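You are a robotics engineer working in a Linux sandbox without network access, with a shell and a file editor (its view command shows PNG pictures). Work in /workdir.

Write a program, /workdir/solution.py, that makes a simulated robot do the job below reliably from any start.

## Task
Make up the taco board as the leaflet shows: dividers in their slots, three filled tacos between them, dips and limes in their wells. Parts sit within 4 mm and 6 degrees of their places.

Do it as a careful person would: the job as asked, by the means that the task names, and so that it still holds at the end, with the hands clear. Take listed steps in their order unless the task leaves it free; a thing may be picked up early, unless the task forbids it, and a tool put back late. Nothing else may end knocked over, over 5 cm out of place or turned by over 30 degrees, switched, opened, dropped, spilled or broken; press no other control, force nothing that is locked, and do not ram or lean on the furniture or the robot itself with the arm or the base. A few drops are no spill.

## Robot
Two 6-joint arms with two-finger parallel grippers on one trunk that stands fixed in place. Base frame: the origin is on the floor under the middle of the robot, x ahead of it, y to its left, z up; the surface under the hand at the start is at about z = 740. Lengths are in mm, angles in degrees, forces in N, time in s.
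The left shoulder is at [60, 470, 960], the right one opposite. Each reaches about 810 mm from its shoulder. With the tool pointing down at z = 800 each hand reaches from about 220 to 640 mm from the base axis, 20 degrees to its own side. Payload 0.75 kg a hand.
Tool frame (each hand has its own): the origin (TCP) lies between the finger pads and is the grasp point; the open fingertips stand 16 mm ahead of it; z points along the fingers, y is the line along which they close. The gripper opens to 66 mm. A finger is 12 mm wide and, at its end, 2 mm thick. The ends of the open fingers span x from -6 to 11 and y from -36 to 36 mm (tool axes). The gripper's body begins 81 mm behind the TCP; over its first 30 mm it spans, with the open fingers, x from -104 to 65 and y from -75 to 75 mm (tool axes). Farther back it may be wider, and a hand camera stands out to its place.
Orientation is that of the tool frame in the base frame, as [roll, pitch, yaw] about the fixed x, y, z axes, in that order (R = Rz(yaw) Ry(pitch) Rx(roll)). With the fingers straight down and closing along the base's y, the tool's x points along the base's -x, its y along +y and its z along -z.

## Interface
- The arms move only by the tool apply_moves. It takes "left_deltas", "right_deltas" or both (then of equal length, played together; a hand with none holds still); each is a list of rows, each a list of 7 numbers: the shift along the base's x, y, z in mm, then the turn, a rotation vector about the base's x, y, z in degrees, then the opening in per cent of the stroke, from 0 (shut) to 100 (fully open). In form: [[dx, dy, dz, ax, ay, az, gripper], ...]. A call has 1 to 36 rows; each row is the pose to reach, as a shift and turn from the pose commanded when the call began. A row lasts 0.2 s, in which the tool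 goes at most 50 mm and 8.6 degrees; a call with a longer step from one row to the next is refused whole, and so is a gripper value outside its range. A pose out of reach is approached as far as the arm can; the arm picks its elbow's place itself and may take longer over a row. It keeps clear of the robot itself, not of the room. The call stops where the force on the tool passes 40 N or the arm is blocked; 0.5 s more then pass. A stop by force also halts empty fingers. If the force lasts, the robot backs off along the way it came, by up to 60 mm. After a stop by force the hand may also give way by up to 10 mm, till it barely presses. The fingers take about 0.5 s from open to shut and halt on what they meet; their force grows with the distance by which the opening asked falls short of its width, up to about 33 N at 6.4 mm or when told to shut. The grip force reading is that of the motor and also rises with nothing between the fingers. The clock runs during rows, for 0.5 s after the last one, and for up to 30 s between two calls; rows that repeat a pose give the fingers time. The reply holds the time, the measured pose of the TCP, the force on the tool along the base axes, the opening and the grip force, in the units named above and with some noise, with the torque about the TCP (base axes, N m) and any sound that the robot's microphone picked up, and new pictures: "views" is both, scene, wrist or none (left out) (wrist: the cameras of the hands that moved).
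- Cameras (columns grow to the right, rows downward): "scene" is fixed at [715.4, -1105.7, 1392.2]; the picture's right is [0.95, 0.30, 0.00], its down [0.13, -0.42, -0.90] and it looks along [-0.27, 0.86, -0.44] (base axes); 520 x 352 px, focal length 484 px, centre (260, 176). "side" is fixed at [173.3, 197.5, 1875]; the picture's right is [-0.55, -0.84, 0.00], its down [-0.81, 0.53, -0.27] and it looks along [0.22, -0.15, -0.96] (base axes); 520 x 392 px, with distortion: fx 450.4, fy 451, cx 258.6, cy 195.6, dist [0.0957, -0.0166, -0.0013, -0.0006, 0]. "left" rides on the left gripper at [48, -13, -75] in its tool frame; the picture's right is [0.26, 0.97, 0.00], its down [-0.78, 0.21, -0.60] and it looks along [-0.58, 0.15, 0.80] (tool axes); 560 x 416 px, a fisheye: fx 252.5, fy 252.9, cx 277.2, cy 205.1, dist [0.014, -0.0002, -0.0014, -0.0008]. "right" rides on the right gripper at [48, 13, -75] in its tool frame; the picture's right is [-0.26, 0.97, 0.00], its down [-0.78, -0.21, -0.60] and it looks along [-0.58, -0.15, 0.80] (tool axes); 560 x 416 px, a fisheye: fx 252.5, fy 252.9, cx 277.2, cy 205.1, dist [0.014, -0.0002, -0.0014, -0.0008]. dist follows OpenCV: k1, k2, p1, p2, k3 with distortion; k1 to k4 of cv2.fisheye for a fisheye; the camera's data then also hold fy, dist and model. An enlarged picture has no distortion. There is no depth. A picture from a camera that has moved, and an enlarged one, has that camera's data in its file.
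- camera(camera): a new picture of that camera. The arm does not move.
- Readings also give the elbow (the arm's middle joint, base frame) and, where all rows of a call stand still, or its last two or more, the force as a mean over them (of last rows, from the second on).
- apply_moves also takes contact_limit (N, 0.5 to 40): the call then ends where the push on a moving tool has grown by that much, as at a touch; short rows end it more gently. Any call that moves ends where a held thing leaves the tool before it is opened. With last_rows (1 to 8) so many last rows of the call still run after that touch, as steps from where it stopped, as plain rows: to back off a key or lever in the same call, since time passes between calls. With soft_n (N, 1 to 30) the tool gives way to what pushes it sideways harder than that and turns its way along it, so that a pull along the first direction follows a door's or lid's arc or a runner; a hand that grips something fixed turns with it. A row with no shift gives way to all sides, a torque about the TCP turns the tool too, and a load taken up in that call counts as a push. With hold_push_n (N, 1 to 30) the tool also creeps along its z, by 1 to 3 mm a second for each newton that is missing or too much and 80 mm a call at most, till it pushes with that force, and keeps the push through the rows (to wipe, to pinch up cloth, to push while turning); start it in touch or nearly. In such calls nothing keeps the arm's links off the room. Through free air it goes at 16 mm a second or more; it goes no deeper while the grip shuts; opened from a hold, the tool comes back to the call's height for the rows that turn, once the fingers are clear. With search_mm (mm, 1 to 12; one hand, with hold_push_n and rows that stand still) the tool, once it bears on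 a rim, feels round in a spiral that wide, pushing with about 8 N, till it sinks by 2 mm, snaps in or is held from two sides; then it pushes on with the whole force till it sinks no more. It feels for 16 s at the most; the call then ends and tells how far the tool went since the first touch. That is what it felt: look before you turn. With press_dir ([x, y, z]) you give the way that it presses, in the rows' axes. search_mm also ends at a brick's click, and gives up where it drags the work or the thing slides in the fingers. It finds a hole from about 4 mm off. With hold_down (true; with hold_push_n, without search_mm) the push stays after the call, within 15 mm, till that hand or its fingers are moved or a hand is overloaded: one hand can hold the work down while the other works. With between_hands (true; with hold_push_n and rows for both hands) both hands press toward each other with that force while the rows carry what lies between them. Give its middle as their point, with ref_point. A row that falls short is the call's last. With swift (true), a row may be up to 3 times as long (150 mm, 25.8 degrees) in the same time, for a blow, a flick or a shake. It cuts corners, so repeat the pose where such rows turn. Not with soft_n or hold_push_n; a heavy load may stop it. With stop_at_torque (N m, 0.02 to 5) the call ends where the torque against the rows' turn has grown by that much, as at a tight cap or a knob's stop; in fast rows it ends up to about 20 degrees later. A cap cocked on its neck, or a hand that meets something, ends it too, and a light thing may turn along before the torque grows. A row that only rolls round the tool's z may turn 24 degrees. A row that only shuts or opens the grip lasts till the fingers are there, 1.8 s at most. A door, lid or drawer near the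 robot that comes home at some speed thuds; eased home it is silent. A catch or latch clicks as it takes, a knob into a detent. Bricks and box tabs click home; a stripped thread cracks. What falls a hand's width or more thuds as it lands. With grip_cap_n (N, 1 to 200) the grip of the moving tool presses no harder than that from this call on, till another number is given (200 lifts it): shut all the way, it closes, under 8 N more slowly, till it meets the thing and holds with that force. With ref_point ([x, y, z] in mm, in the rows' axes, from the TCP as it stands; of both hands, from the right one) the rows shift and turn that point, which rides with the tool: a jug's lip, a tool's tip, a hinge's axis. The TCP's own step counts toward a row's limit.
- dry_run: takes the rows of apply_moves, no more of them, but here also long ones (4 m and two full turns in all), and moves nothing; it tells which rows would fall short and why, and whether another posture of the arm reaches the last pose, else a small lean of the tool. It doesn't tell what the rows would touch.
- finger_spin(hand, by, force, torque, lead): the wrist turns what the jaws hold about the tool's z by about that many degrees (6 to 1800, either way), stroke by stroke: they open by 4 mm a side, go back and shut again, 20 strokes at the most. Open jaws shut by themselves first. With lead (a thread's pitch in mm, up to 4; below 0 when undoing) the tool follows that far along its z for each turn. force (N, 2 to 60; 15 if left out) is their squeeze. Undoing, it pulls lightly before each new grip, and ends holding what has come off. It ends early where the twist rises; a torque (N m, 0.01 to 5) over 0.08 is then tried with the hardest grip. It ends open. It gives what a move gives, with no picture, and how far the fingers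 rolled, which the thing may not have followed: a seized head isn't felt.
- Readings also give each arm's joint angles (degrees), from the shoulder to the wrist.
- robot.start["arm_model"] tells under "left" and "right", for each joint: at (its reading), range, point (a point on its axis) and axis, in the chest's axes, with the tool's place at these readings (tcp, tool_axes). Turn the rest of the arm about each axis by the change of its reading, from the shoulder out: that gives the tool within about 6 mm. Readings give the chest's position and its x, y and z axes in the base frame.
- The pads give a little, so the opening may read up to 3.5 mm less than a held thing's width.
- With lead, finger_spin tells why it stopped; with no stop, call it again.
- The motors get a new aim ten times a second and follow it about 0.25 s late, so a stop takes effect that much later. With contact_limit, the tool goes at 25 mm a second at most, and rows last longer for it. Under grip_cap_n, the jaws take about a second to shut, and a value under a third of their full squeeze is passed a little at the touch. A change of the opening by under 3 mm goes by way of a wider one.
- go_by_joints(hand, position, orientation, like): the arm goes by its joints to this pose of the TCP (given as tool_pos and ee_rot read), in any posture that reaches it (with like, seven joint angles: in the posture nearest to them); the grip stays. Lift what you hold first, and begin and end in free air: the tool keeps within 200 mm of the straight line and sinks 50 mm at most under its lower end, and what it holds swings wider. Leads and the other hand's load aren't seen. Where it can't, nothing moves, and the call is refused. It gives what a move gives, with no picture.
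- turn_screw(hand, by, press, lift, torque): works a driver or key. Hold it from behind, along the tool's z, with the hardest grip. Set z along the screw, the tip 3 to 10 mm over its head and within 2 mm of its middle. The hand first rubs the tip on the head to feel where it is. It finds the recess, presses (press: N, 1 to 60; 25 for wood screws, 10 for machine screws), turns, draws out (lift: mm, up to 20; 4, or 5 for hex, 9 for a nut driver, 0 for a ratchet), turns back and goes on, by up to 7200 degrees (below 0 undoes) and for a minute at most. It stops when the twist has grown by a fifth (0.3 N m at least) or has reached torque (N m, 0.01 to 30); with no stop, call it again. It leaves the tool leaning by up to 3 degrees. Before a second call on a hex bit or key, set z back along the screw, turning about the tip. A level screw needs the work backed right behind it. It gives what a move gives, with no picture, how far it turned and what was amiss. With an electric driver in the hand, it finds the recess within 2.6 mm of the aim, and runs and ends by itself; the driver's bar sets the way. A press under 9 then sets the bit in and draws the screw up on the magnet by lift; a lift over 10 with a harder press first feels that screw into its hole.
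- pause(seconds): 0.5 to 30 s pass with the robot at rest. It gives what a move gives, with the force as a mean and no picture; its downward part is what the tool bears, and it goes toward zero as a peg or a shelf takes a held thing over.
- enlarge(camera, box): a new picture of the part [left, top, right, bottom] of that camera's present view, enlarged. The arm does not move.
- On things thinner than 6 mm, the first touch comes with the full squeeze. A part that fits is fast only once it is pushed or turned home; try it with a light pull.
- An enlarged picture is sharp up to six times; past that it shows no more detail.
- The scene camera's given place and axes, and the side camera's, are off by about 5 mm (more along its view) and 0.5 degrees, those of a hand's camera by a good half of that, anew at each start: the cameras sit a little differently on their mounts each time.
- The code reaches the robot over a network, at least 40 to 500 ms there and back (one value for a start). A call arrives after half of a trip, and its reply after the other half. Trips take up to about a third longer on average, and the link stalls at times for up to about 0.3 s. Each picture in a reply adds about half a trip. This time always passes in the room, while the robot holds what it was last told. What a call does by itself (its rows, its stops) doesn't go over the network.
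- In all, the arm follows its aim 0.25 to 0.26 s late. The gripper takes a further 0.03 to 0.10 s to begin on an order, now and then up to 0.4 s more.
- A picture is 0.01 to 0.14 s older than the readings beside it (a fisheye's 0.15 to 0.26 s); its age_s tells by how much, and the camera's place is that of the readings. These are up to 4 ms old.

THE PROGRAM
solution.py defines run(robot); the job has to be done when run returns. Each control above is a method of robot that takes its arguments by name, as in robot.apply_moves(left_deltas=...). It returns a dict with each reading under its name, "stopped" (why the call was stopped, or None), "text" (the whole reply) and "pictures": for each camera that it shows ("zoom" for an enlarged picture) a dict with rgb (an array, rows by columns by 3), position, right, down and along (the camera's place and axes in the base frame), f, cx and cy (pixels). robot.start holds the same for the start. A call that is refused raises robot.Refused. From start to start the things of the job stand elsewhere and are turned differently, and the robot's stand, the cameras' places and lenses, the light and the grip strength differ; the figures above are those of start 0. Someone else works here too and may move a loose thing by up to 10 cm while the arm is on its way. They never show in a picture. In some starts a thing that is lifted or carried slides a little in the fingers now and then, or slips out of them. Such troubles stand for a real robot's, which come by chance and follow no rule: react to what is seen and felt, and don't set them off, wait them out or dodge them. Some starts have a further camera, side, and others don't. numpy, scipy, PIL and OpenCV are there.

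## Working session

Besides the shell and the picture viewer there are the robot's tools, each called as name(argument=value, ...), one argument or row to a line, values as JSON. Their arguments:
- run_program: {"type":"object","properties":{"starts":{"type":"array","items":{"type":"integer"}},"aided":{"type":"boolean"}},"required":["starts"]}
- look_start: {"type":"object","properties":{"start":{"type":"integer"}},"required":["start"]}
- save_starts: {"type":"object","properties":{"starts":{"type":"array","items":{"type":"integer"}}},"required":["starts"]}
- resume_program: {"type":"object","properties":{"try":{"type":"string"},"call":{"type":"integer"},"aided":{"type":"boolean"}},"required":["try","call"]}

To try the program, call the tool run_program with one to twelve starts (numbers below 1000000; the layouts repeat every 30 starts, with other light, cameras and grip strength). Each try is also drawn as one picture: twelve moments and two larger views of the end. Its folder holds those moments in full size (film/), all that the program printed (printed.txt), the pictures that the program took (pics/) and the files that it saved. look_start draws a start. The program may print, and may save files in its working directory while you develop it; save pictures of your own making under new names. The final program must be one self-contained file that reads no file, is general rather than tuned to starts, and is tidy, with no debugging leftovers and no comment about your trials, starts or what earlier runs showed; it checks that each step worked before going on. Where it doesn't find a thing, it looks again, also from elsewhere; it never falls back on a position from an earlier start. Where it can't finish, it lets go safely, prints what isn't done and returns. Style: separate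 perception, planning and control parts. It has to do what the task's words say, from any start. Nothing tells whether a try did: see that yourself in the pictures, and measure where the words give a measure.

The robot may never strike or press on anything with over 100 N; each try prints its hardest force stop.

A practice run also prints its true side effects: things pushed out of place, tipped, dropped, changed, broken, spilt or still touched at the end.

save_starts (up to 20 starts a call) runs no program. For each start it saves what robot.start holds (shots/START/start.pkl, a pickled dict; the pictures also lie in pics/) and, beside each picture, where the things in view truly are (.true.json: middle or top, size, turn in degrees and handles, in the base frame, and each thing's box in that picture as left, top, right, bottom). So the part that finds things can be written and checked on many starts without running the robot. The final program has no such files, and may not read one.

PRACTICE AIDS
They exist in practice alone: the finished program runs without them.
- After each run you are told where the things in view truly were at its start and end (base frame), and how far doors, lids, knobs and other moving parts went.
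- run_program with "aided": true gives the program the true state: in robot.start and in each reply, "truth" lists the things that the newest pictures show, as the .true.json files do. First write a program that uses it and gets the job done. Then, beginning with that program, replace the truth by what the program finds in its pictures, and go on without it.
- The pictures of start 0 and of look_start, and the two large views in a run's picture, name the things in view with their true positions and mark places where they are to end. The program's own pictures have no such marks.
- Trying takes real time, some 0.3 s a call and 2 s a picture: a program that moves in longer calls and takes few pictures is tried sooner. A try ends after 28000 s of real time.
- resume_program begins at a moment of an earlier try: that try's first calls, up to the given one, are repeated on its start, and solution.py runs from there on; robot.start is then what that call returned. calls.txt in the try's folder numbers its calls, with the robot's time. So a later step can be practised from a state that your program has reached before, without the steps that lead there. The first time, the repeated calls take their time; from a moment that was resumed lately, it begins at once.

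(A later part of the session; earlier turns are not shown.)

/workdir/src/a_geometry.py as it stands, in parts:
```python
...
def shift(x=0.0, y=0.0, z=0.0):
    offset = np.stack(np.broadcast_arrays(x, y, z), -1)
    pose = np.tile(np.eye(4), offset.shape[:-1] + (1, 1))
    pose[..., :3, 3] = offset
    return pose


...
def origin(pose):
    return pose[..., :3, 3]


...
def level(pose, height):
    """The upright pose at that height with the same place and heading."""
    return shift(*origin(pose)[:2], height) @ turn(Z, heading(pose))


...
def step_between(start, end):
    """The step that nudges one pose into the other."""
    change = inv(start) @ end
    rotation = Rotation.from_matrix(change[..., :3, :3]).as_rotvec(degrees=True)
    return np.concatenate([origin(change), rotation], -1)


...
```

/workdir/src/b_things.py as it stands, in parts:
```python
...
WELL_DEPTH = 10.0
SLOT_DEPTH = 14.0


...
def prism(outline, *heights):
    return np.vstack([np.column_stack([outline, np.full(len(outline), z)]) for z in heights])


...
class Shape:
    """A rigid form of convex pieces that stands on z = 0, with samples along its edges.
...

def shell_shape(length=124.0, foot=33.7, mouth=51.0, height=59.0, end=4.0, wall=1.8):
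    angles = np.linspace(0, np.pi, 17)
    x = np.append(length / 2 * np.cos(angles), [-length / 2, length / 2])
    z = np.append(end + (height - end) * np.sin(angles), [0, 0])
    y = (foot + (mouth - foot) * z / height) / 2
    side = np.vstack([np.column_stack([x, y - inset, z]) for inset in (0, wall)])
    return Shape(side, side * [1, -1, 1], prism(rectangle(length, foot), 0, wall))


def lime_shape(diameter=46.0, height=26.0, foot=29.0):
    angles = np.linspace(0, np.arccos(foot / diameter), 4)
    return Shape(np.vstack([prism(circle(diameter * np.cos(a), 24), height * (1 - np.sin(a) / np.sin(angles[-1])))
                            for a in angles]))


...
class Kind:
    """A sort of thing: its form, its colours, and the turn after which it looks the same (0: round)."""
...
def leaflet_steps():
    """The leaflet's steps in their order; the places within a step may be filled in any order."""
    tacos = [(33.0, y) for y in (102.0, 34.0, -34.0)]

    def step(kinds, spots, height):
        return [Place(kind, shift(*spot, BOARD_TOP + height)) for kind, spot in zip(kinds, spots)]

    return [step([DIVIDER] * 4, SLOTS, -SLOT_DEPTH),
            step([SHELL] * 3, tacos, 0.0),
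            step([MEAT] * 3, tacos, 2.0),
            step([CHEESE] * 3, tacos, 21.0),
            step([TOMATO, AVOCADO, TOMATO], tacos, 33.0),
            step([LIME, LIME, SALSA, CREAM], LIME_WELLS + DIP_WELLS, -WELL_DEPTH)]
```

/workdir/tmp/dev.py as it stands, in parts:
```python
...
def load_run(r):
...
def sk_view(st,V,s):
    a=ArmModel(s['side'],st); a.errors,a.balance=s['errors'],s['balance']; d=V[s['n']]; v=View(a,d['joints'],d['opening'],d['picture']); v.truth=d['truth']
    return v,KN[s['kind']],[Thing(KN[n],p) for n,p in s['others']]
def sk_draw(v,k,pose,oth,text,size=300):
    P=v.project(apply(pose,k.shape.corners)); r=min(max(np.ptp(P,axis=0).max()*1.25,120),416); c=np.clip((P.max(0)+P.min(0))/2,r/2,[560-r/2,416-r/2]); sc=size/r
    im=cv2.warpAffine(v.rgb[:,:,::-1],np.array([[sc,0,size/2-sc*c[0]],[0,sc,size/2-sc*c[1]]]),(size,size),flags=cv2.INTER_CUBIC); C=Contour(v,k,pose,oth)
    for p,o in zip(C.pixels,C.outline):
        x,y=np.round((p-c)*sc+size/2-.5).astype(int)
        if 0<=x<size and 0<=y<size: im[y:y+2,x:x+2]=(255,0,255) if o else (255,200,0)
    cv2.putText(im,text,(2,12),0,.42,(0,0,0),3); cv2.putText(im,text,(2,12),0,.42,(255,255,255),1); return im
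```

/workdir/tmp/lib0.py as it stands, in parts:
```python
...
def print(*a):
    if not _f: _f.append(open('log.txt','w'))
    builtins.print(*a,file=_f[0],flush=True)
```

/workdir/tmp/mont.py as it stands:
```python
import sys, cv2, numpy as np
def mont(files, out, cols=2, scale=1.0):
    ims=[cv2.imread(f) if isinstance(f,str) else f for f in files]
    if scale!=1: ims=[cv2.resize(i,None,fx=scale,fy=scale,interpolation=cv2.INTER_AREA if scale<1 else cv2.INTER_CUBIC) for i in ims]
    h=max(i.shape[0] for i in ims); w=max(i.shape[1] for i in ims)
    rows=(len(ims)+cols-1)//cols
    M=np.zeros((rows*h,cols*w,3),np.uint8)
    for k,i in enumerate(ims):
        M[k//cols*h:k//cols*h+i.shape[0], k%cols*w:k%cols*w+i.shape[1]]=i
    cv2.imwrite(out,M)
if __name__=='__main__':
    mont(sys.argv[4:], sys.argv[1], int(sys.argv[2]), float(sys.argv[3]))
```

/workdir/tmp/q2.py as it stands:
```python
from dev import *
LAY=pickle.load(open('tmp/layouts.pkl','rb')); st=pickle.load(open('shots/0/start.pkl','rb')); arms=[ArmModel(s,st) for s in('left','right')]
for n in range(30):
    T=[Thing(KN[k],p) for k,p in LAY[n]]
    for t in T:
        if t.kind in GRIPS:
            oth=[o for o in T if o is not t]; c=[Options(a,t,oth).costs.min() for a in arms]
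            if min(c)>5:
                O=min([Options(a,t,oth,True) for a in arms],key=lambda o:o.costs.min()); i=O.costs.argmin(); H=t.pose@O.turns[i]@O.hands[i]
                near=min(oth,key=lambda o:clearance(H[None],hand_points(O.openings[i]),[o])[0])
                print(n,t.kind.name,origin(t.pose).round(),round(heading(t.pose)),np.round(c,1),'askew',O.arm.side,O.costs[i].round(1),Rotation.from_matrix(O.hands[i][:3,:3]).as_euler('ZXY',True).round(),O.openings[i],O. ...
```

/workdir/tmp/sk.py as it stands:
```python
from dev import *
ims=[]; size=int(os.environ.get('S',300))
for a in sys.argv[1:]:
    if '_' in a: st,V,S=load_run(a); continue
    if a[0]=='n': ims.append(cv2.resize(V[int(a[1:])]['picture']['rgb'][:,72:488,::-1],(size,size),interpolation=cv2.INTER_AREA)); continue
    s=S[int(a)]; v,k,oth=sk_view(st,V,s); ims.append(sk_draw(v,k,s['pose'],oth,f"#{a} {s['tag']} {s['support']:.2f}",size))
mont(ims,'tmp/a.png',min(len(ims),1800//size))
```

```bash
cd /workdir && cat runs/011_start3/log.txt | cut -c1-200; ls runs/011_start3 runs/012_start3; cat solution.py
```

```text
[25 115s] calibrated 10 [417.5  93.7 740. ] 5.21
[25 115s] found lime [ 246.  -434.3  740. ] 0.0 1.34
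[25 115s] found avocado slice [ 398.7 -423.1  740. ] 133.03 1.26
[25 115s] found cheese [ 380.5 -189.3  744. ] -0.29 1.21
[25 115s] found cheese [ 321.8 -128.8  744. ] 169.53 1.19
[25 115s] found cheese [ 380.3 -245.5  744. ] -0.18 1.19
[25 115s] found divider [315.2 331.4 744. ] 0.02 1.18
[25 115s] found tomato slice [ 471.8 -133.5  744. ] 128.8 1.15
[25 115s] found divider [315.9 452.3 744. ] 0.05 1.15
[25 115s] found tomato slice [241.4 192.2 740. ] -77.27 1.14
[25 115s] found shell [450.8 323.5 744. ] 177.65 1.11
[25 115s] found divider [339.8 388.6 744. ] 168.96 1.11
[25 115s] found shell [476.4 421.3 744. ] 179.49 1.08
[25 115s] found lime [ 273.6 -318.6  744. ] 0.0 1.07
[25 115s] found meat [ 520.4 -324.8  744. ] 89.68 1.06
[25 115s] found divider [348.2 497.1 744. ] 11.37 1.06
[25 115s] found cream dip [ 436.9 -325.4  744. ] 0.0 1.06
[25 115s] found meat [ 654.  -221.6  740. ] 65.21 1.05
[25 115s] found shell [476.8 509.7 744. ] 179.96 0.95
[25 115s] found meat [ 497.  -249.6  744. ] -0.2 0.95
[25 115s] found salsa dip [ 256.6 -249.7  744. ] -0.0 0.72
[25 115s] move divider left True 0.29 32.0 [339.8 388.6 744. ] [438.  232.2 750. ] [180.   0.   0.]
[28 139s]    #1 locate divider [-0.3  0.1 -1.1 -0.1 -0.  -0.2] 0.73 0.63 1.0
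[29 143s]   at grasp [-0.5  0.6 -0.1] [ 0.2  0.2 -0. ]
[30 144s]   gripped 17.0
[31 149s]   carried [0.6 0.7 0.2] 17.0 None
[31 149s]    #2 held divider [-0.4 -0.2  1.3  0.  -0.1  0.1] 0.65 0.31 0.61
[31 149s]    #3 board board [ 0.3  0.8  0.3  0.   0.  -0.1] 0.71 0.54 0.23
[32 151s]   above [ 0.6  0.3 -0.2] [ 0.1 -0.3 -0.1]
[33 153s]   down 0.0 [ 0.3 -0.2  4.3] [-0.1 -0.5  0. ]
[35 159s]    #4 locate divider [-0.5 -0.2  2.5 -0.  -0.  -0.3] 0.9 0.51 0.59
[35 159s] move divider left True 0.31 32.0 [348.2 497.1 744. ] [444.2 164.4 750. ] [-0.  0.  0.]
[36 163s]    #5 locate divider [ 0.8  1.5 -0.9  0.1  0.   0. ] 0.84 0.69 1.0
[37 167s]   at grasp [-1.6  0.8  0.2] [0.2 0.2 0.2]
[38 168s]   gripped 16.6
[39 175s]   carried [-0.  -0.1 -0.3] 16.6 None
[39 175s]    #6 held-slid divider [ 0.4 -0.   1.9 -0.  -0.1 -0.3] 0.65 0.39 0.58
[39 175s]    #7 board board [ 0.   0.6  0.4  0.   0.  -0. ] 0.63 0.51 0.3
[40 177s]   above [0.1 0.2 0.6] [ 0.1 -0.2 -0.1]
[41 179s]   down 0.0 [ 1.4 -0.3  4. ] [-0.1 -0.3 -0. ]
[43 184s]    #8 locate divider [ 1.7  0.1  2.5 -0.  -0.  -0. ] 0.88 0.48 0.59
[43 184s] move divider left True 0.36 32.0 [315.9 452.3 744. ] [450.4  96.7 750. ] [-0.  0.  0.]
[44 189s]    #9 locate divider [ 0.7 -0.6 -1.3  0.1  0.  -0.2] 0.87 0.75 1.0
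[45 193s]   at grasp [-2.1  0.7 -0.4] [0.  0.3 0.4]
[46 194s]   gripped 17.2
[47 202s]   carried [-2.7  1.  -2.1] 17.1 None
[47 202s]    #10 held-slid divider [ 0.3  0.1  1.9  0.  -0.1 -0.5] 0.7 0.38 0.58
[47 202s]    #11 board board [ 0.1  0.1  0.5  0.  -0.   0.2] 0.61 0.37 0.26
[48 203s]   above [-1.   1.3 -0.6] [ 0.3  0.3 -0.1]
[49 205s]   down 0.0 [ 1.  -0.5  3.7] [ 0.1 -0.2 -0. ]
[51 211s]    #12 locate divider [ 1.1 -0.3  2.2 -0.   0.  -0.1] 0.87 0.51 0.59
[51 211s] move divider left True 0.6 32.0 [315.2 331.4 744. ] [456.6  29.  750. ] [-0.  0. -8.]
[52 215s]    #13 locate divider [ 1.2  0.2 -1.6  0.1  0.  -0.1] 0.81 0.64 1.0
[53 219s]   at grasp [-0.3  0.5 -0.6] [0.3 0.  0.2]
[54 220s]   gripped 16.9
[55 226s]   carried [1.  0.  1.1] 16.9 None
[55 226s]    #14 held-slid divider [-0.1  0.1  1.4 -0.1  0.2 -0.2] 0.67 0.3 0.59
[55 226s]    #15 board board [ 0.5  0.5  0.4  0.1 -0.   0.1] 0.52 0.39 0.19
[56 228s]   above [ 1.4 -0.2  1.5] [-0.2 -0.4  0.1]
[57 230s]   down 0.0 [0.6 0.  3.6] [-0.3 -0.2  0.2]
[59 236s]    #16 locate divider [ 2.2  0.3  1.1 -0.   0.  -0.1] 0.72 0.41 0.6
[59 236s] move shell left True 0.28 65.0 [476.8 509.7 744. ] [441.1 198.3 764. ] [180.   0.   0.]
[60 242s]    #17 locate shell [-0.1  3.8  3.9 -0.   0.  -0.3] 0.34 0.93 1.0
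[61 246s]   at grasp [-0.8  0.2  0.2] [0.1 0.2 0.3]
[62 248s]   gripped 49.8
[63 254s]   carried [-0.1 -1.   0.9] 49.5 None
[63 254s]    #18 held-slid shell [ 0.6 -0.5 -1.7 -0.8 -8.6  0.6] 0.46 0.77 0.84
[63 254s]    #19 board board [-0.7  0.3  0.1  0.   0.  -0.1] 0.69 0.04 0.15
[64 256s]   above [ 0.  -0.5  0.3] [-0.1  0.1  0.1]
[65 259s]   down 0.0 [ 0.2 -0.1  0.2] [-0.1 -0.1 -0.1]
[67 264s]    #20 locate shell [ 8.8  0.1  1.1 -0.1 -0.  -1.2] 0.39 0.92 1.0
[67 264s] move shell left True 0.29 65.0 [476.4 421.3 744. ] [447.3 130.6 764. ] [180.   0.   0.]
[68 268s]    #21 locate shell [ 0.9 -0.5 -0.7  0.1 -0.   1.6] 0.32 0.91 1.0
[68 268s] move shell left True 0.33 65.0 [476.4 421.3 744. ] [453.5  62.9 764. ] [180.   0.  -8.]
[69 271s]    #22 locate shell [ 0.3  0.4  3.2 -0.1  0.  -0.2] 0.35 0.91 1.0
[70 275s]   at grasp [ 0.8 -0.3 -0.3] [ 0.   0.2 -0. ]
[71 277s]   gripped 49.5
[72 284s]   carried [ 0.3 -0.1  1. ] 49.5 None
[72 284s]    #23 held-slid shell [ 0.5 -0.7 -1.7 -0.9 -6.   0.5] 0.45 0.78 0.77
[72 284s]    #24 board board [-0.1  0.5  0.3  0.  -0.   0.1] 0.66 0.53 0.19
[73 286s]   above [0.8 0.  0.8] [ 0.1 -0.1 -0.1]
[74 289s]   down 0.0 [ 0.8 -0.1  2.6] [-0.  -0.2 -0.1]
[76 294s]    #25 locate shell [ 5.4 -0.2  1.2 -0.1 -0.  -0.5] 0.41 0.89 0.91
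[76 294s] move meat right False 2.6 38.0 [ 497.  -249.6  744. ] [387.7   2.6 764. ] [-0.  0. -8.]
[78 306s]    #26 locate meat [-1.3  1.1 -3.3  0.   0.  -0.2] 0.6 0.85 0.55
[79 310s]   at grasp [-0.3  0.4 -0.3] [ 0.  -0.1 -0. ]
[80 311s]   gripped 24.0
[81 317s]   carried [-1.7 -0.4 -2.2] 24.0 None
[82 319s]   above [1.5 2.5 2.5] [ 0.4 -0.1 -0.1]
[83 320s]   down 0.0 [-0.3 -0.5 -1.2] [ 0.2 -0.1 -0.1]
[85 326s] move meat left True 1.86 38.0 [387.7   2.6 764. ] [441.1 198.3 766. ] [-0.  0. -8.]
[87 338s]    #27 locate meat [ 1.3 -1.2 -1.9 -0.   0.  -0.3] 0.56 0.74 0.57
[88 342s]   at grasp [1.1 0.  0.2] [-0.1  0.1  0.2]
[89 343s]   gripped 24.1
[90 349s]   carried [0.3 1.8 0.4] 24.1 None
[90 349s]    #28 held meat [ 0.9  0.  -0.4  0.  -0.  -0.2] 0.45 0.9 0.68
[90 349s]    #29 board board [-0.5  0.4  0.7  0.  -0.   0.2] 0.69 0.17 0.14
[91 350s]   above [ 0.2  0.2 -0. ] [ 0.3  0.1 -0.2]
[92 353s]   down 28.12 [ 1.2 -0.2  0.9] [0.2 0.1 0. ]
[94 358s]    #30 locate meat [-0.3  3.7  3.  -0.  -0.  -1.1] 0.31 0.32 0.92
[94 358s] move meat right False 1.22 38.0 [ 520.4 -324.8  744. ] [387.7   2.6 764. ] [-0.  0.  0.]
[96 369s]    #31 locate meat [-0.6 -1.2 -1.2  0.   0.  -0. ] 0.55 0.68 0.96
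[97 373s]   at grasp [ 0.1 -0.   0.2] [ 0.1 -0.2  0.1]
[98 374s]   gripped 24.2
[100 384s]   carried [-0.   1.3  1.9] 24.2 None
[101 386s]   above [1.1 1.8 1.5] [ 0.5 -0.2 -0.1]
[102 388s]   down 0.0 [ 0.3 -0.1  1.5] [ 0.4 -0.1  0.1]
[104 393s] move meat left True 0.36 38.0 [387.7   2.6 764. ] [447.3 130.6 766. ] [-0.  0. -8.]
[106 405s]    #32 locate meat [-1.6  5.1 -1.7  0.  -0.  -0.8] 0.39 0.28 0.96
[107 409s]   !! left joints allow a turn about the tool's z of: [200.0, -140.0] / stops so far: 1, the hardest at 40 N / stopped in row 15 (left hand): the force on the tool passed its limit at 40 N (
[107 409s]   at grasp [  9.8 -15.4  56. ] [-2.4 -4.8 -0.1]
[108 410s]   gripped 0.0
[108 410s] move meat left True 1.93 38.0 [387.7   2.6 764. ] [453.5  62.9 766. ] [-0.  0. -8.]
[109 413s]    #33 locate meat [-0.7  3.7  1.3  0.   0.  -2.2] 0.36 0.38 1.0
[110 417s]   at grasp [  9.7 -12.7  52.7] [-2.1 -4.8  0.3]
[111 419s]   gripped 0.2
[111 419s] move cheese left True 4.89 33.0 [ 321.8 -128.8  744. ] [441.1 198.3 785. ] [180.   0. -30.]
[112 423s]    #34 locate cheese [ 1.5 -7.4 -0.1  0.  -0.   3.7] 0.22 -0.07 1.0
[112 423s] move cheese left True 4.07 33.0 [ 321.8 -128.8  744. ] [447.3 130.6 785. ] [180.   0. -30.]
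[113 427s]    #35 locate cheese [-2.9 -4.7  3.2  0.   0.  -1.9] 0.25 -0.05 0.94
[113 427s] move cheese right True 3.14 38.0 [ 380.5 -189.3  744. ] [453.5  62.9 785. ] [ -0.   0. -30.]
[115 440s]    #36 locate cheese [-1.9 -0.2  0.2  0.   0.  -0. ] 0.73 0.96 1.0
[116 444s]   at grasp [-0.7  0.6 -2.1] [ 0.1  0.8 -0.3]
[117 445s]   gripped 23.3
[118 451s]   carried [ 0.5  0.3 -7.3] 23.3 None
[118 451s]    #37 held cheese [ 0.6  0.1 -0.  -0.1 -0.2  0.2] 0.73 0.6 0.57
[118 451s]    #38 board board [-1.3 -0.2 -0.1 -0.1  0.1  0.2] 0.6 0.39 0.21
[119 453s]   above [0.9 1.5 2.4] [ 0.4  0.9 -0.5]
[120 455s]   down 16.88 [0.4 2.1 0.9] [ 0.4  0.5 -0.2]
[122 461s]    #39 locate cheese [ 1.7  2.9  0.8  0.   0.  -0.2] 0.25 -0.0 0.94
[122 461s] move tomato slice left True 4.34 39.0 [241.4 192.2 740. ] [441.1 198.3 797. ] [-0.  0. 24.]
[124 474s]   !! left joints allow a turn about the tool's z of: [160.0, -180.0] / heard: thud / stops so far: 1, the hardest at 40 N
[124 474s]    #40 locate tomato slice [ 2.4  8.8  0.1 -0.  -0.   2. ] 0.13 -0.0 0.7
[124 474s] move avocado slice right False 1.74 34.0 [ 398.7 -423.1  740. ] [331.2  93.9 764. ] [180.   0. -16.]
[126 483s]    #41 locate avocado slice [ 0.3 -3.4 -1.7 -0.  -0.  -2.6] 0.16 0.01 1.0
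[126 483s] move tomato slice right True 2.64 39.0 [ 471.8 -133.5  744. ] [453.5  62.9 797. ] [ -0.   0. -30.]
[128 496s]    #42 locate tomato slice [ 2.6  1.4  0.7 -0.  -0.   0. ] 0.21 0.0 1.0
[128 496s] move lime right True 2.42 60.0 [ 273.6 -318.6  744. ] [334.6 188.6 754. ] [120.   0. -36.]
[129 501s]    #43 locate lime [ 6.9 -4.7  1.8  0.   0.  -0. ] 0.18 -0.02 1.0
[129 501s] move lime right True 0.61 60.0 [ 273.6 -318.6  744. ] [346.9  53.1 754. ] [90.  0. -8.]
[130 506s]    #44 locate lime [ 1.1 -2.2  0.3  0.  -0.  -0. ] 0.18 0.0 1.0
[130 506s] move salsa dip right True 0.76 66.0 [ 256.6 -249.7  744. ] [488.2 -20.3 754. ] [105.   0. -16.]
[131 510s]    #45 locate salsa dip [ 1.2 -1.4 -1.4 -0.   0.  -0. ] 0.23 -0.0 0.98
[131 510s] move cream dip right True 0.26 66.0 [ 436.9 -325.4  744. ] [370.7 -31.  754. ] [15.  0. -8.]
[132 516s]    #46 locate cream dip [ 3.   1.2  1.3  0.   0.  -0. ] 0.21 -0.0 0.94
[133 520s] end; wall 611.64 cpu 37.08
runs/011_start3:
calls.txt
film
film.png
log.txt
pics
printed.txt
solution.py
views.pkl

runs/012_start3:
calls.txt
film
film.png
pics
printed.txt
solution.py
def run(robot):
    def mv(tag,dz,op,n=3,**k):
        r=robot.apply_moves(left_deltas=[[0,0,dz,0,0,0,op/.66]]*n,**k)
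        t=[(x['name'][-6:],x['centre'],x['tilt']) for x in r.get('truth') or [] if abs(x['centre'][0]-440)<25 and abs(x['centre'][1]-205)<15] if k.get('views') else ''
        print(tag,r['left_tool_pos'],r['left_opening'],r['left_grip_force'],r['stopped'],t)
    mv('hold',0,0,1,views='wrist')
    mv('open27',0,27,views='wrist')
    mv('open5',0,60,5,grip_cap_n=5)
    for dz in(22,4,4,4):
        mv('close',0,22); mv('up',dz,22); mv('open',0,60,5)
    mv('close',0,22,views='wrist')
```

View /workdir/start0/pics/000_scene.png

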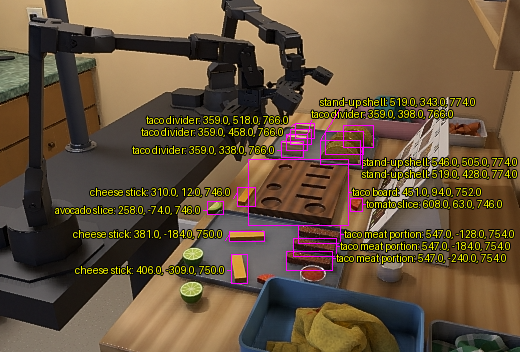

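```bash
cd /workdir && export OMP_NUM_THREADS=1 && S=560 python3 tmp/sk.py 011_ 17 18 20 22 23 25 && cp tmp/a.png tmp/b.png && S=560 python3 tmp/sk.py 011_ n60 n63 n67 n69 n90 n94
```

```text
(no output)
```

View /workdir/tmp/b.png

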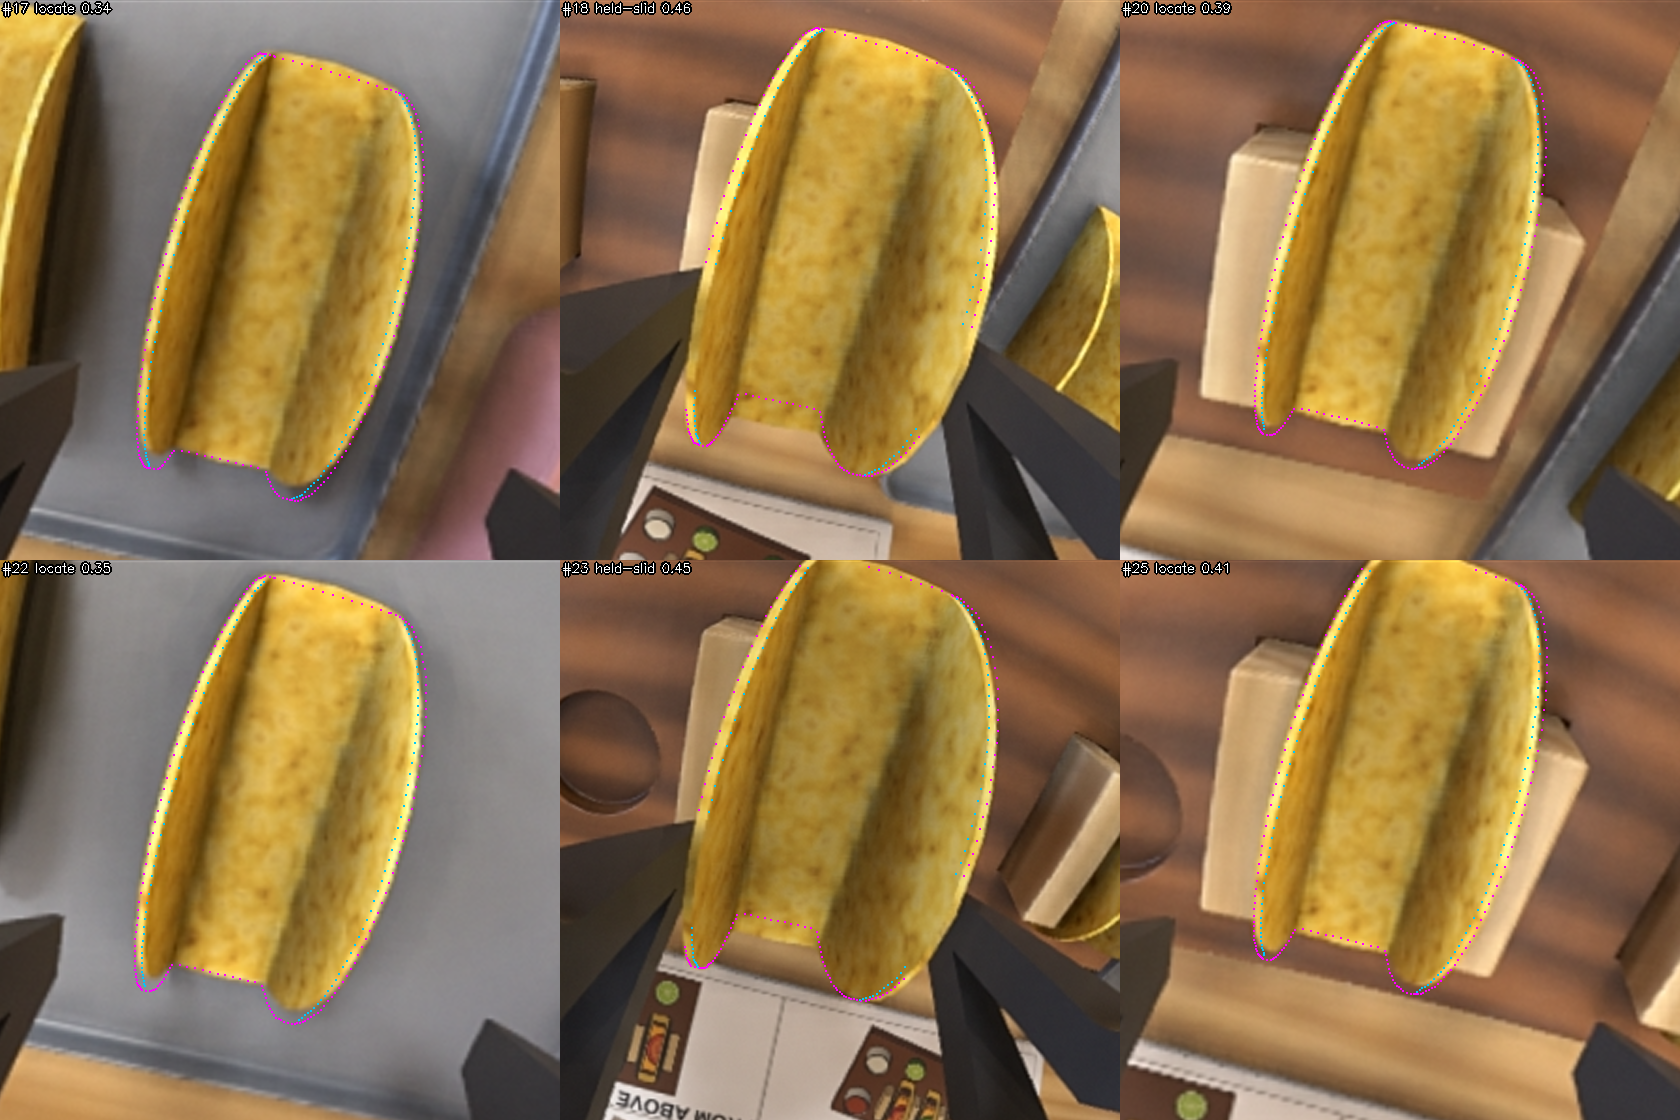

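View /workdir/tmp/a.png

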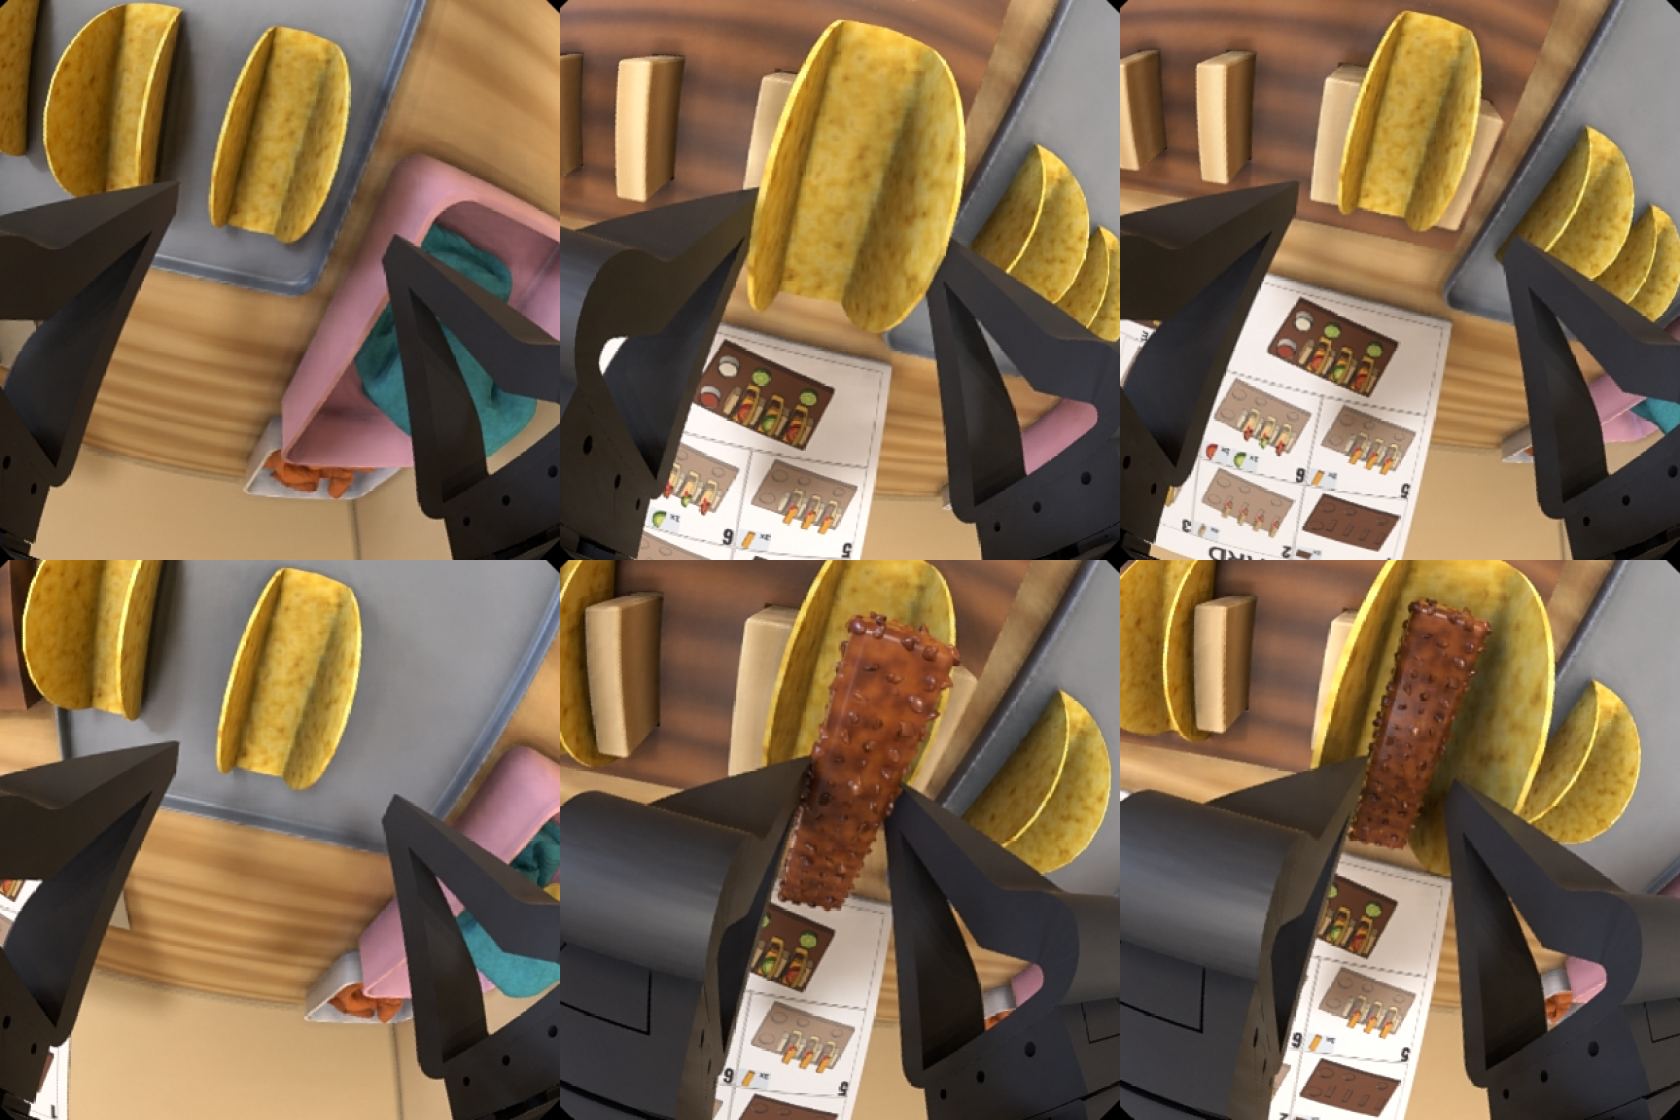

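```bash
cd /workdir && export OMP_NUM_THREADS=1 && cat > tmp/sh1.py <<'EOF'
from dev import *
from scipy.optimize import minimize
def shell2(length=124.0, foot=33.7, mouth=51.0, height=59.0, wall=2.5, p=2.0):
    slant=np.hypot(height,(mouth-foot)/2); b=slant+foot/2
    a0=np.arcsin((foot/2/b)**(p/2))
    ang=np.linspace(a0,np.pi-a0,17)
    x=length/2*np.sign(np.cos(ang))*abs(np.cos(ang))**(2/p); share=(b*np.sin(ang)**(2/p)-foot/2)/slant
    side=np.vstack([np.column_stack([x,(foot+(mouth-foot)*share)/2-i,height*share]) for i in (0,wall)])
    ys=np.linspace(-1,1,5)*foot/2; xs=length/2*(1-abs(ys/b)**p)**(1/p)
    fl=np.vstack([np.column_stack([xs,ys]),np.column_stack([-xs,ys])])
    return Shape(side,side*[1,-1,1],prism(fl,0,wall))
st,V,S=load_run('011_')
D=[(S[k],*sk_view(st,V,S[k])) for k in (17,18,20,21,22,23,25)]
def ev(p,show=False):
    K=Kind('shell',shell2(*p),180,('maize',)); o=[];ims=[]
    for s,v,k,oth in D:
        e=s['expected'] if 'held' in s['tag'] else level(s['pose'],origin(s['expected'])[2]-1)
        m=fit(v,K,e,oth,[4,4,2,1,.3,3],e,(5,3.5,2.5,2,2)); o.append(m.support)
        if show: print(s['k'],step_between(s['expected'],m.pose),m.support); ims.append(sk_draw(v,K,m.pose,oth,str(s['k']),450))
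    if show: mont(ims,'tmp/a.png',4)
    return -np.mean(o)
p0=np.array([124,33.7,51,59,2.5,2.]); sc=np.array([2,2,1.5,1.5,.6,.2])
print(ev(p0))
r=minimize(lambda u:ev(p0+u*sc),np.zeros(6),method='Nelder-Mead',options=dict(maxfev=250,initial_simplex=np.vstack([np.zeros(6),np.eye(6)])))
print(p0+r.x*sc,r.fun); ev(p0+r.x*sc,True)
print([t for t in st['truth'] if 'shell' in t['name']][0])
EOF
time python3 tmp/sh1.py
```

```text
-0.4130113268142175
[126.04  35.11  50.91  59.09   2.06   2.04] -0.7238539003411172
17 [ 1.41  3.72  5.56 -0.38  0.02 -0.32] 0.7133684122152646
18 [ 1.04 -0.15  2.09 -0.18 -0.06  0.1 ] 0.7432418580096695
20 [ 9.51  0.24  3.73 -0.14  0.19 -0.93] 0.7415659357999153
21 [ 1.44  0.38  5.11 -0.38  0.04  0.13] 0.7185375221879896
22 [ 1.61  0.44  4.55 -0.22  0.12  0.11] 0.7157039639388326
23 [ 0.8  -0.33  1.36 -0.42  0.12  0.36] 0.7014226052700178
25 [ 5.77 -0.2   3.46 -0.2   0.21 -0.1 ] 0.7331370049661309
{'name': 'stand-up shell', 'centre': [469.0, 513.0, 774.0], 'size': [51.0, 124.0, 59.0], 'yaw': -90.0, 'tilt': 0, 'foot_top_z': [744.0, 803.0]}
real	0m31.493s
user	0m31.310s
sys	0m0.150s
```

View /workdir/tmp/a.png

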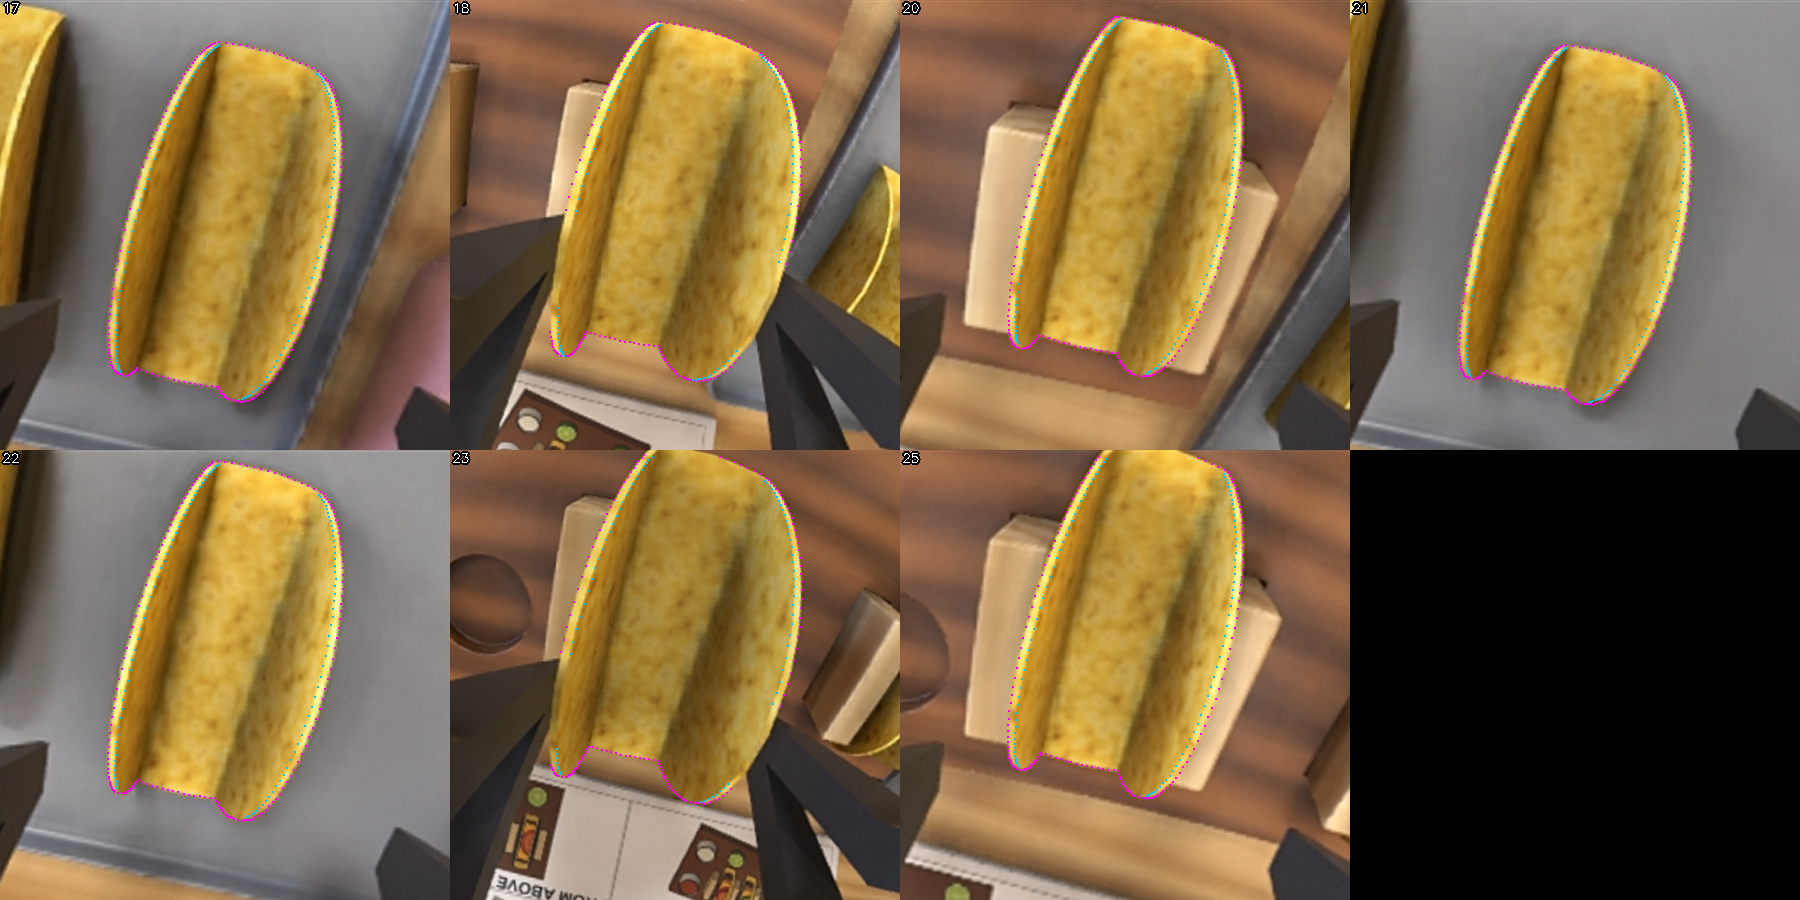

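```bash
cd /workdir && export OMP_NUM_THREADS=1 && cat > tmp/sh2.py <<'EOF'
exec(open('tmp/sh1.py').read().split("def ev")[0])
def ev(p,show=False):
    K=Kind('shell',shell2(*p[:5]),180,('maize',)); o=[];ims=[]
    for s,v,k,oth in D:
        e=s['expected']@shift(z={18:-3.9,23:-3.2}[s['k']]) if 'held' in s['tag'] else level(s['pose'],origin(s['expected'])[2])
        e=e@shift(z=p[5])
        m=fit(v,K,e,oth,[4,4,.05 if not show else 2,1,.3,3],e,(5,3.5,2.5,2,2)); o.append(m.support)
        if show: print(s['k'],step_between(e,m.pose),m.support)
    return -np.mean(o)
for p0,sc in ((np.array([129,36,52,63,2.1,0]),np.array([2,2,1.5,1.5,.6,0.001])),(np.array([126,35,51,59,2.1,4.5]),np.array([2,2,1.5,1.5,.6,1]))):
    r=minimize(lambda u:ev(p0+u*sc),np.zeros(6),method='Nelder-Mead',options=dict(maxfev=200,initial_simplex=np.vstack([np.zeros(6),np.eye(6)])))
    print(p0+r.x*sc,r.fun); ev(p0+r.x*sc,True)
EOF
time python3 tmp/sh2.py; cat runs/012_start3/printed.txt
```

```text
[129.17  36.55  51.69  62.76   2.14   0.  ] -0.6191297203144434
17 [ 0.42 -0.41  0.45 -0.52  0.2  -0.06] 0.723288010071588
18 [ 0.04 -0.67  1.9  -0.47  0.39  0.09] 0.6777511865254147
20 [-0.85 -0.2  -1.24 -0.34  0.35  0.28] 0.698512536023157
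21 [-0.54  0.56 -0.01 -0.53  0.2  -1.49] 0.7204585230596959
22 [-0.14 -0.33 -0.47 -0.39  0.33  0.26] 0.6941751585368721
23 [-0.43 -0.73  0.65 -0.61  0.56  0.24] 0.6036880427409602
25 [-1.21 -0.11 -1.45 -0.2   0.38  0.25] 0.677689638824413
[126.23  35.45  50.76  59.99   2.04   4.92] -0.6299225244849458
17 [ 1.48 -0.12  0.75 -0.46  0.05 -0.05] 0.719747135097482
18 [ 1.1  -0.21  0.97 -0.31  0.11  0.09] 0.6907678230917915
20 [ 0.67  0.15 -1.08 -0.24  0.18  0.28] 0.7151327464838173
21 [ 0.55  0.89  0.29 -0.47  0.07 -1.46] 0.716152680660613
22 [ 1.31  0.04 -0.34 -0.3   0.19  0.26] 0.7177534459182989
23 [ 0.9  -0.32 -0.52 -0.47  0.32  0.3 ] 0.6637540153418666
25 [ 0.46  0.11 -1.38 -0.19  0.22  0.33] 0.6991326323930351
hold [436.6, 207.2, 820.4] 24.1 16.8 None [(' shell', [427.0, 205.0, 794.0], 0), ('ortion', [435.0, 206.0, 807.0], 0)]
open27 [437.0, 207.2, 820.1] 24.7 0.0 None [(' shell', [427.0, 205.0, 793.0], 0), ('ortion', [435.0, 206.0, 798.0], 4)]
open5 [436.9, 207.1, 820.2] 25.0 0.0 None 
close [436.7, 207.2, 819.8] 21.9 0.1 None 
up [430.3, 212.0, 821.8] 21.9 0.0 None 
open [431.4, 211.2, 824.1] 27.2 0.1 None 
close [431.9, 211.7, 825.0] 22.2 0.1 None 
up [430.8, 212.5, 825.5] 22.2 0.0 None 
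open [432.2, 211.8, 828.0] 30.3 0.1 None 
close [432.5, 211.4, 828.5] 23.4 0.0 None 
up [433.1, 211.3, 832.4] 22.8 0.0 None 
open [433.0, 210.8, 834.0] 35.9 0.0 None 
close [433.5, 210.9, 834.2] 22.4 0.1 None 
up [433.3, 211.1, 834.8] 22.4 0.1 None 
open [432.9, 211.0, 836.0] 38.6 0.0 None 
close [432.9, 211.2, 836.5] 23.1 0.2 None [(' shell', [427.0, 208.0, 794.0], 0), ('ortion', [433.0, 209.0, 777.0], 0)]
real	0m50.961s
user	0m50.794s
sys	0m0.112s
```

```bash
cd /workdir && export OMP_NUM_THREADS=1 && python3 - <<'EOF'
import re
p='src/b_things.py'; s=open(p).read()
a=s.index('def shell_shape'); b=s.index('def lime_shape')
s=s[:a]+'''def shell_shape(length=128.0, foot=36.2, mouth=51.5, height=63.0, wall=2.1):
    """An oval sheet, folded into a flat floor and two leaning sides."""
    half_sheet = height + foot / 2
    fold = np.arcsin(foot / 2 / half_sheet)
    angles = np.linspace(fold, np.pi - fold, 17)
    x, z = length / 2 * np.cos(angles), half_sheet * np.sin(angles) - foot / 2
    y = (foot + (mouth - foot) * z / height) / 2
    side = np.vstack([np.column_stack([x, y - inset, z]) for inset in (0, wall)])
    angles = np.linspace(-fold, fold, 5)
    end = np.column_stack([length / 2 * np.cos(angles), half_sheet * np.sin(angles)])
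    return Shape(side, side * [1, -1, 1], prism(np.vstack([end, -end]), 0, wall))


'''+s[b:]
s=s.replace('SLOT_DEPTH = 14.0\n','').replace('-SLOT_DEPTH','-WELL_DEPTH').replace('tacos, 2.0','tacos, 3.0').replace('tacos, 21.0','tacos, 22.0').replace('tacos, 33.0','tacos, 34.0')
open(p,'w').write(s)
EOF
time python3 tmp/q2.py
```

```text
0 tomato slice [612.  68. 740.] -94 [inf inf] askew left 5.9 [ 18.   0. -41.] 36.0 [-27.  80.  30. -41.  48.  71.] board [1.8] [24.]
1 tomato slice [ 196. -260.  740.] -105 [inf inf] askew right 18.4 [162.  16.  32.] 39.0 [ 49.  44. 105.  10.  66. -19.] tray [-1.7] [4.2]
2 meat [ 732. -242.  740.] 99 [inf inf] askew right 10.4 [-35. -16. -41.] 52.0 [ 12.  80.  29.  39.  39. -82.] board [2.5] [23.3]
4 meat [658.  62. 740.] -89 [inf inf] askew left 13.5 [ 35.  -8. -46.] 50.0 [-25.  79.  34. -47.  37.  57.] board [0.2] [24.]
5 meat [ 758. -281.  740.] -104 [inf inf] askew right 6.8 [-35.   0. -50.] 55.0 [  7.  80.  35.  53.  33. -72.] board [8.] [24.]
7 tomato slice [ 271. -430.  740.] -158 [ inf 12.3] askew right 6.9 [162.   8.   0.] 46.0 [  3.  23. 139.  23.  21. -24.] tray [0.1] [24.]
7 meat [ 625. -245.  740.] 109 [inf inf] askew right 1.7 [-0. -8.  0.] 40.0 [ 22.  72.  35.  -0.  65. -87.] board [7.8] [24.]
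9 avocado slice [ 313. -286.  740.] 98 [inf 9.8] askew right 4.1 [-18.  -8.   0.] 46.0 [ 40.  30. 122. -16.  23. -26.] tray [1.3] [24.]
10 avocado slice [233.  94. 740.] 94 [10.7 11.2] askew left 2.3 [180.  -8.   0.] 36.0 [-62.  45.  91. -10.  48.  31.] board [2.1] [17.5]
12 tomato slice [ 241. -374.  740.] -82 [inf 11.] askew right 2.2 [-162.    0.  -16.] 45.0 [  12.   24.  139.   38.   26. -140.] robot's beam [2.3] [19.]
12 meat [610.  25. 740.] 82 [inf inf] askew left 4.9 [ 18.   8. -41.] 45.0 [-30.  80.  28. -39.  44.  75.] board [5.7] [24.]
16 meat [ 728. -314.  740.] -45 [inf inf] askew right 3.4 [ 18.   0. -41.] 44.0 [ 22.  80.  28. -41.  50.  70.] board [8.2] [24.]
18 meat [ 651. -214.  740.] -74 [inf inf] askew right 3.1 [-18.  -8. -24.] 45.0 [ 17.  77.  29.  23.  61. -82.] board [6.3] [24.]
19 meat [ 717. -179.  740.] 114 [inf inf] askew left inf [-0.  0.  0.] 0.0 [ -45.   90.    0.    0.   90. -159.] board [10.] [24.]
21 meat [ 696. -181.  740.] 72 [inf inf] askew right 3.1 [-18.   0. -41.] 44.0 [ 18.  79.  32.  37.  41. -59.] board [8.2] [24.]
23 cheese [ 721. -184.  740.] -25 [inf inf] askew right 6.1 [ 35.   0. -41.] 55.0 [ 28.  78.  34. -23.  30.  34.] board [2.4] [24.]
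24 meat [ 745. -230.  740.] -62 [inf inf] askew left inf [-0.  0.  0.] 0.0 [-46.  90.   0.  -0.  90.  16.] board [10.] [24.]
26 cheese [ 662. -124.  740.] 100 [inf inf] askew right 13.6 [-35.  -8. -41.] 50.0 [ 22.  76.  40.  40.  35. -73.] tray [-0.6] [24.]
27 cheese [ 199. -168.  740.] 90 [inf inf] askew right 18.3 [ 35.   8. -46.] 50.0 [  38.   44.  117.   69.   51. -145.] tray [-1.9] [7.9]
28 meat [602.  -3. 740.] -89 [inf inf] askew right 8.5 [  0. -16. -36.] 39.0 [ 32.  79.  29.  34.  44. -83.] board [3.6] [24.]
28 cheese [ 653. -184.  740.] 108 [inf inf] askew right 5.3 [-35.   0. -30.] 55.0 [ 18.  80.  25.  28.  60. -66.] board [2.7] [24.]
29 avocado slice [ 236. -336.  740.] -78 [ inf 10.9] askew right 2.2 [-162.    0.  -16.] 45.0 [  22.   25.  137.   40.   25. -135.] robot's beam [2.3] [19.]
29 cheese [ 691. -156.  740.] 163 [inf inf] askew right 3.7 [ 18.  -0. -36.] 44.0 [ 33.  80.  29. -27.  43.  47.] board [2.5] [24.]
real	0m49.126s
user	0m49.043s
sys	0m0.056s
```

```bash
cd /workdir && df -h . | tail -1; du -sh runs/011_start3/*; ls runs/011_start3/pics | head -8; ls runs/011_start3/pics | wc -l; ls runs/011_start3/pics | tail -4; head -30 runs/011_start3/calls.txt | cut -c1-220
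```

```text
/dev/vda        252G  2.3G   79G   3% /
4.0K	runs/011_start3/calls.txt
3.3M	runs/011_start3/film
1.6M	runs/011_start3/film.png
12K	runs/011_start3/log.txt
20M	runs/011_start3/pics
4.0K	runs/011_start3/printed.txt
68K	runs/011_start3/solution.py
43M	runs/011_start3/views.pkl
000_left.json
000_left.png
000_right.json
000_right.png
000_scene.json
000_scene.png
000_side.json
000_side.png
126
170_right.json
170_right.png
171_right.json
171_right.png
1 4.6 s apply_moves
2 7.8 s apply_moves
3 11.3 s apply_moves
4 14.8 s apply_moves
5 18.3 s apply_moves
6 21.8 s apply_moves
7 24.5 s apply_moves
8 29.3 s apply_moves
9 33.0 s apply_moves
10 36.3 s apply_moves
11 39.9 s apply_moves
12 43.5 s apply_moves
13 47.3 s apply_moves
14 51.0 s apply_moves
15 57.5 s apply_moves
16 64.8 s apply_moves
17 71.2 s apply_moves
18 74.7 s apply_moves
19 82.6 s apply_moves
20 84.0 s apply_moves
21 90.0 s apply_moves
22 96.9 s apply_moves
23 104.5 s apply_moves
24 111.4 s apply_moves
25 114.7 s apply_moves
26 133.3 s apply_moves
27 135.5 s apply_moves
28 138.7 s apply_moves
29 142.6 s apply_moves
30 144.0 s apply_moves
```

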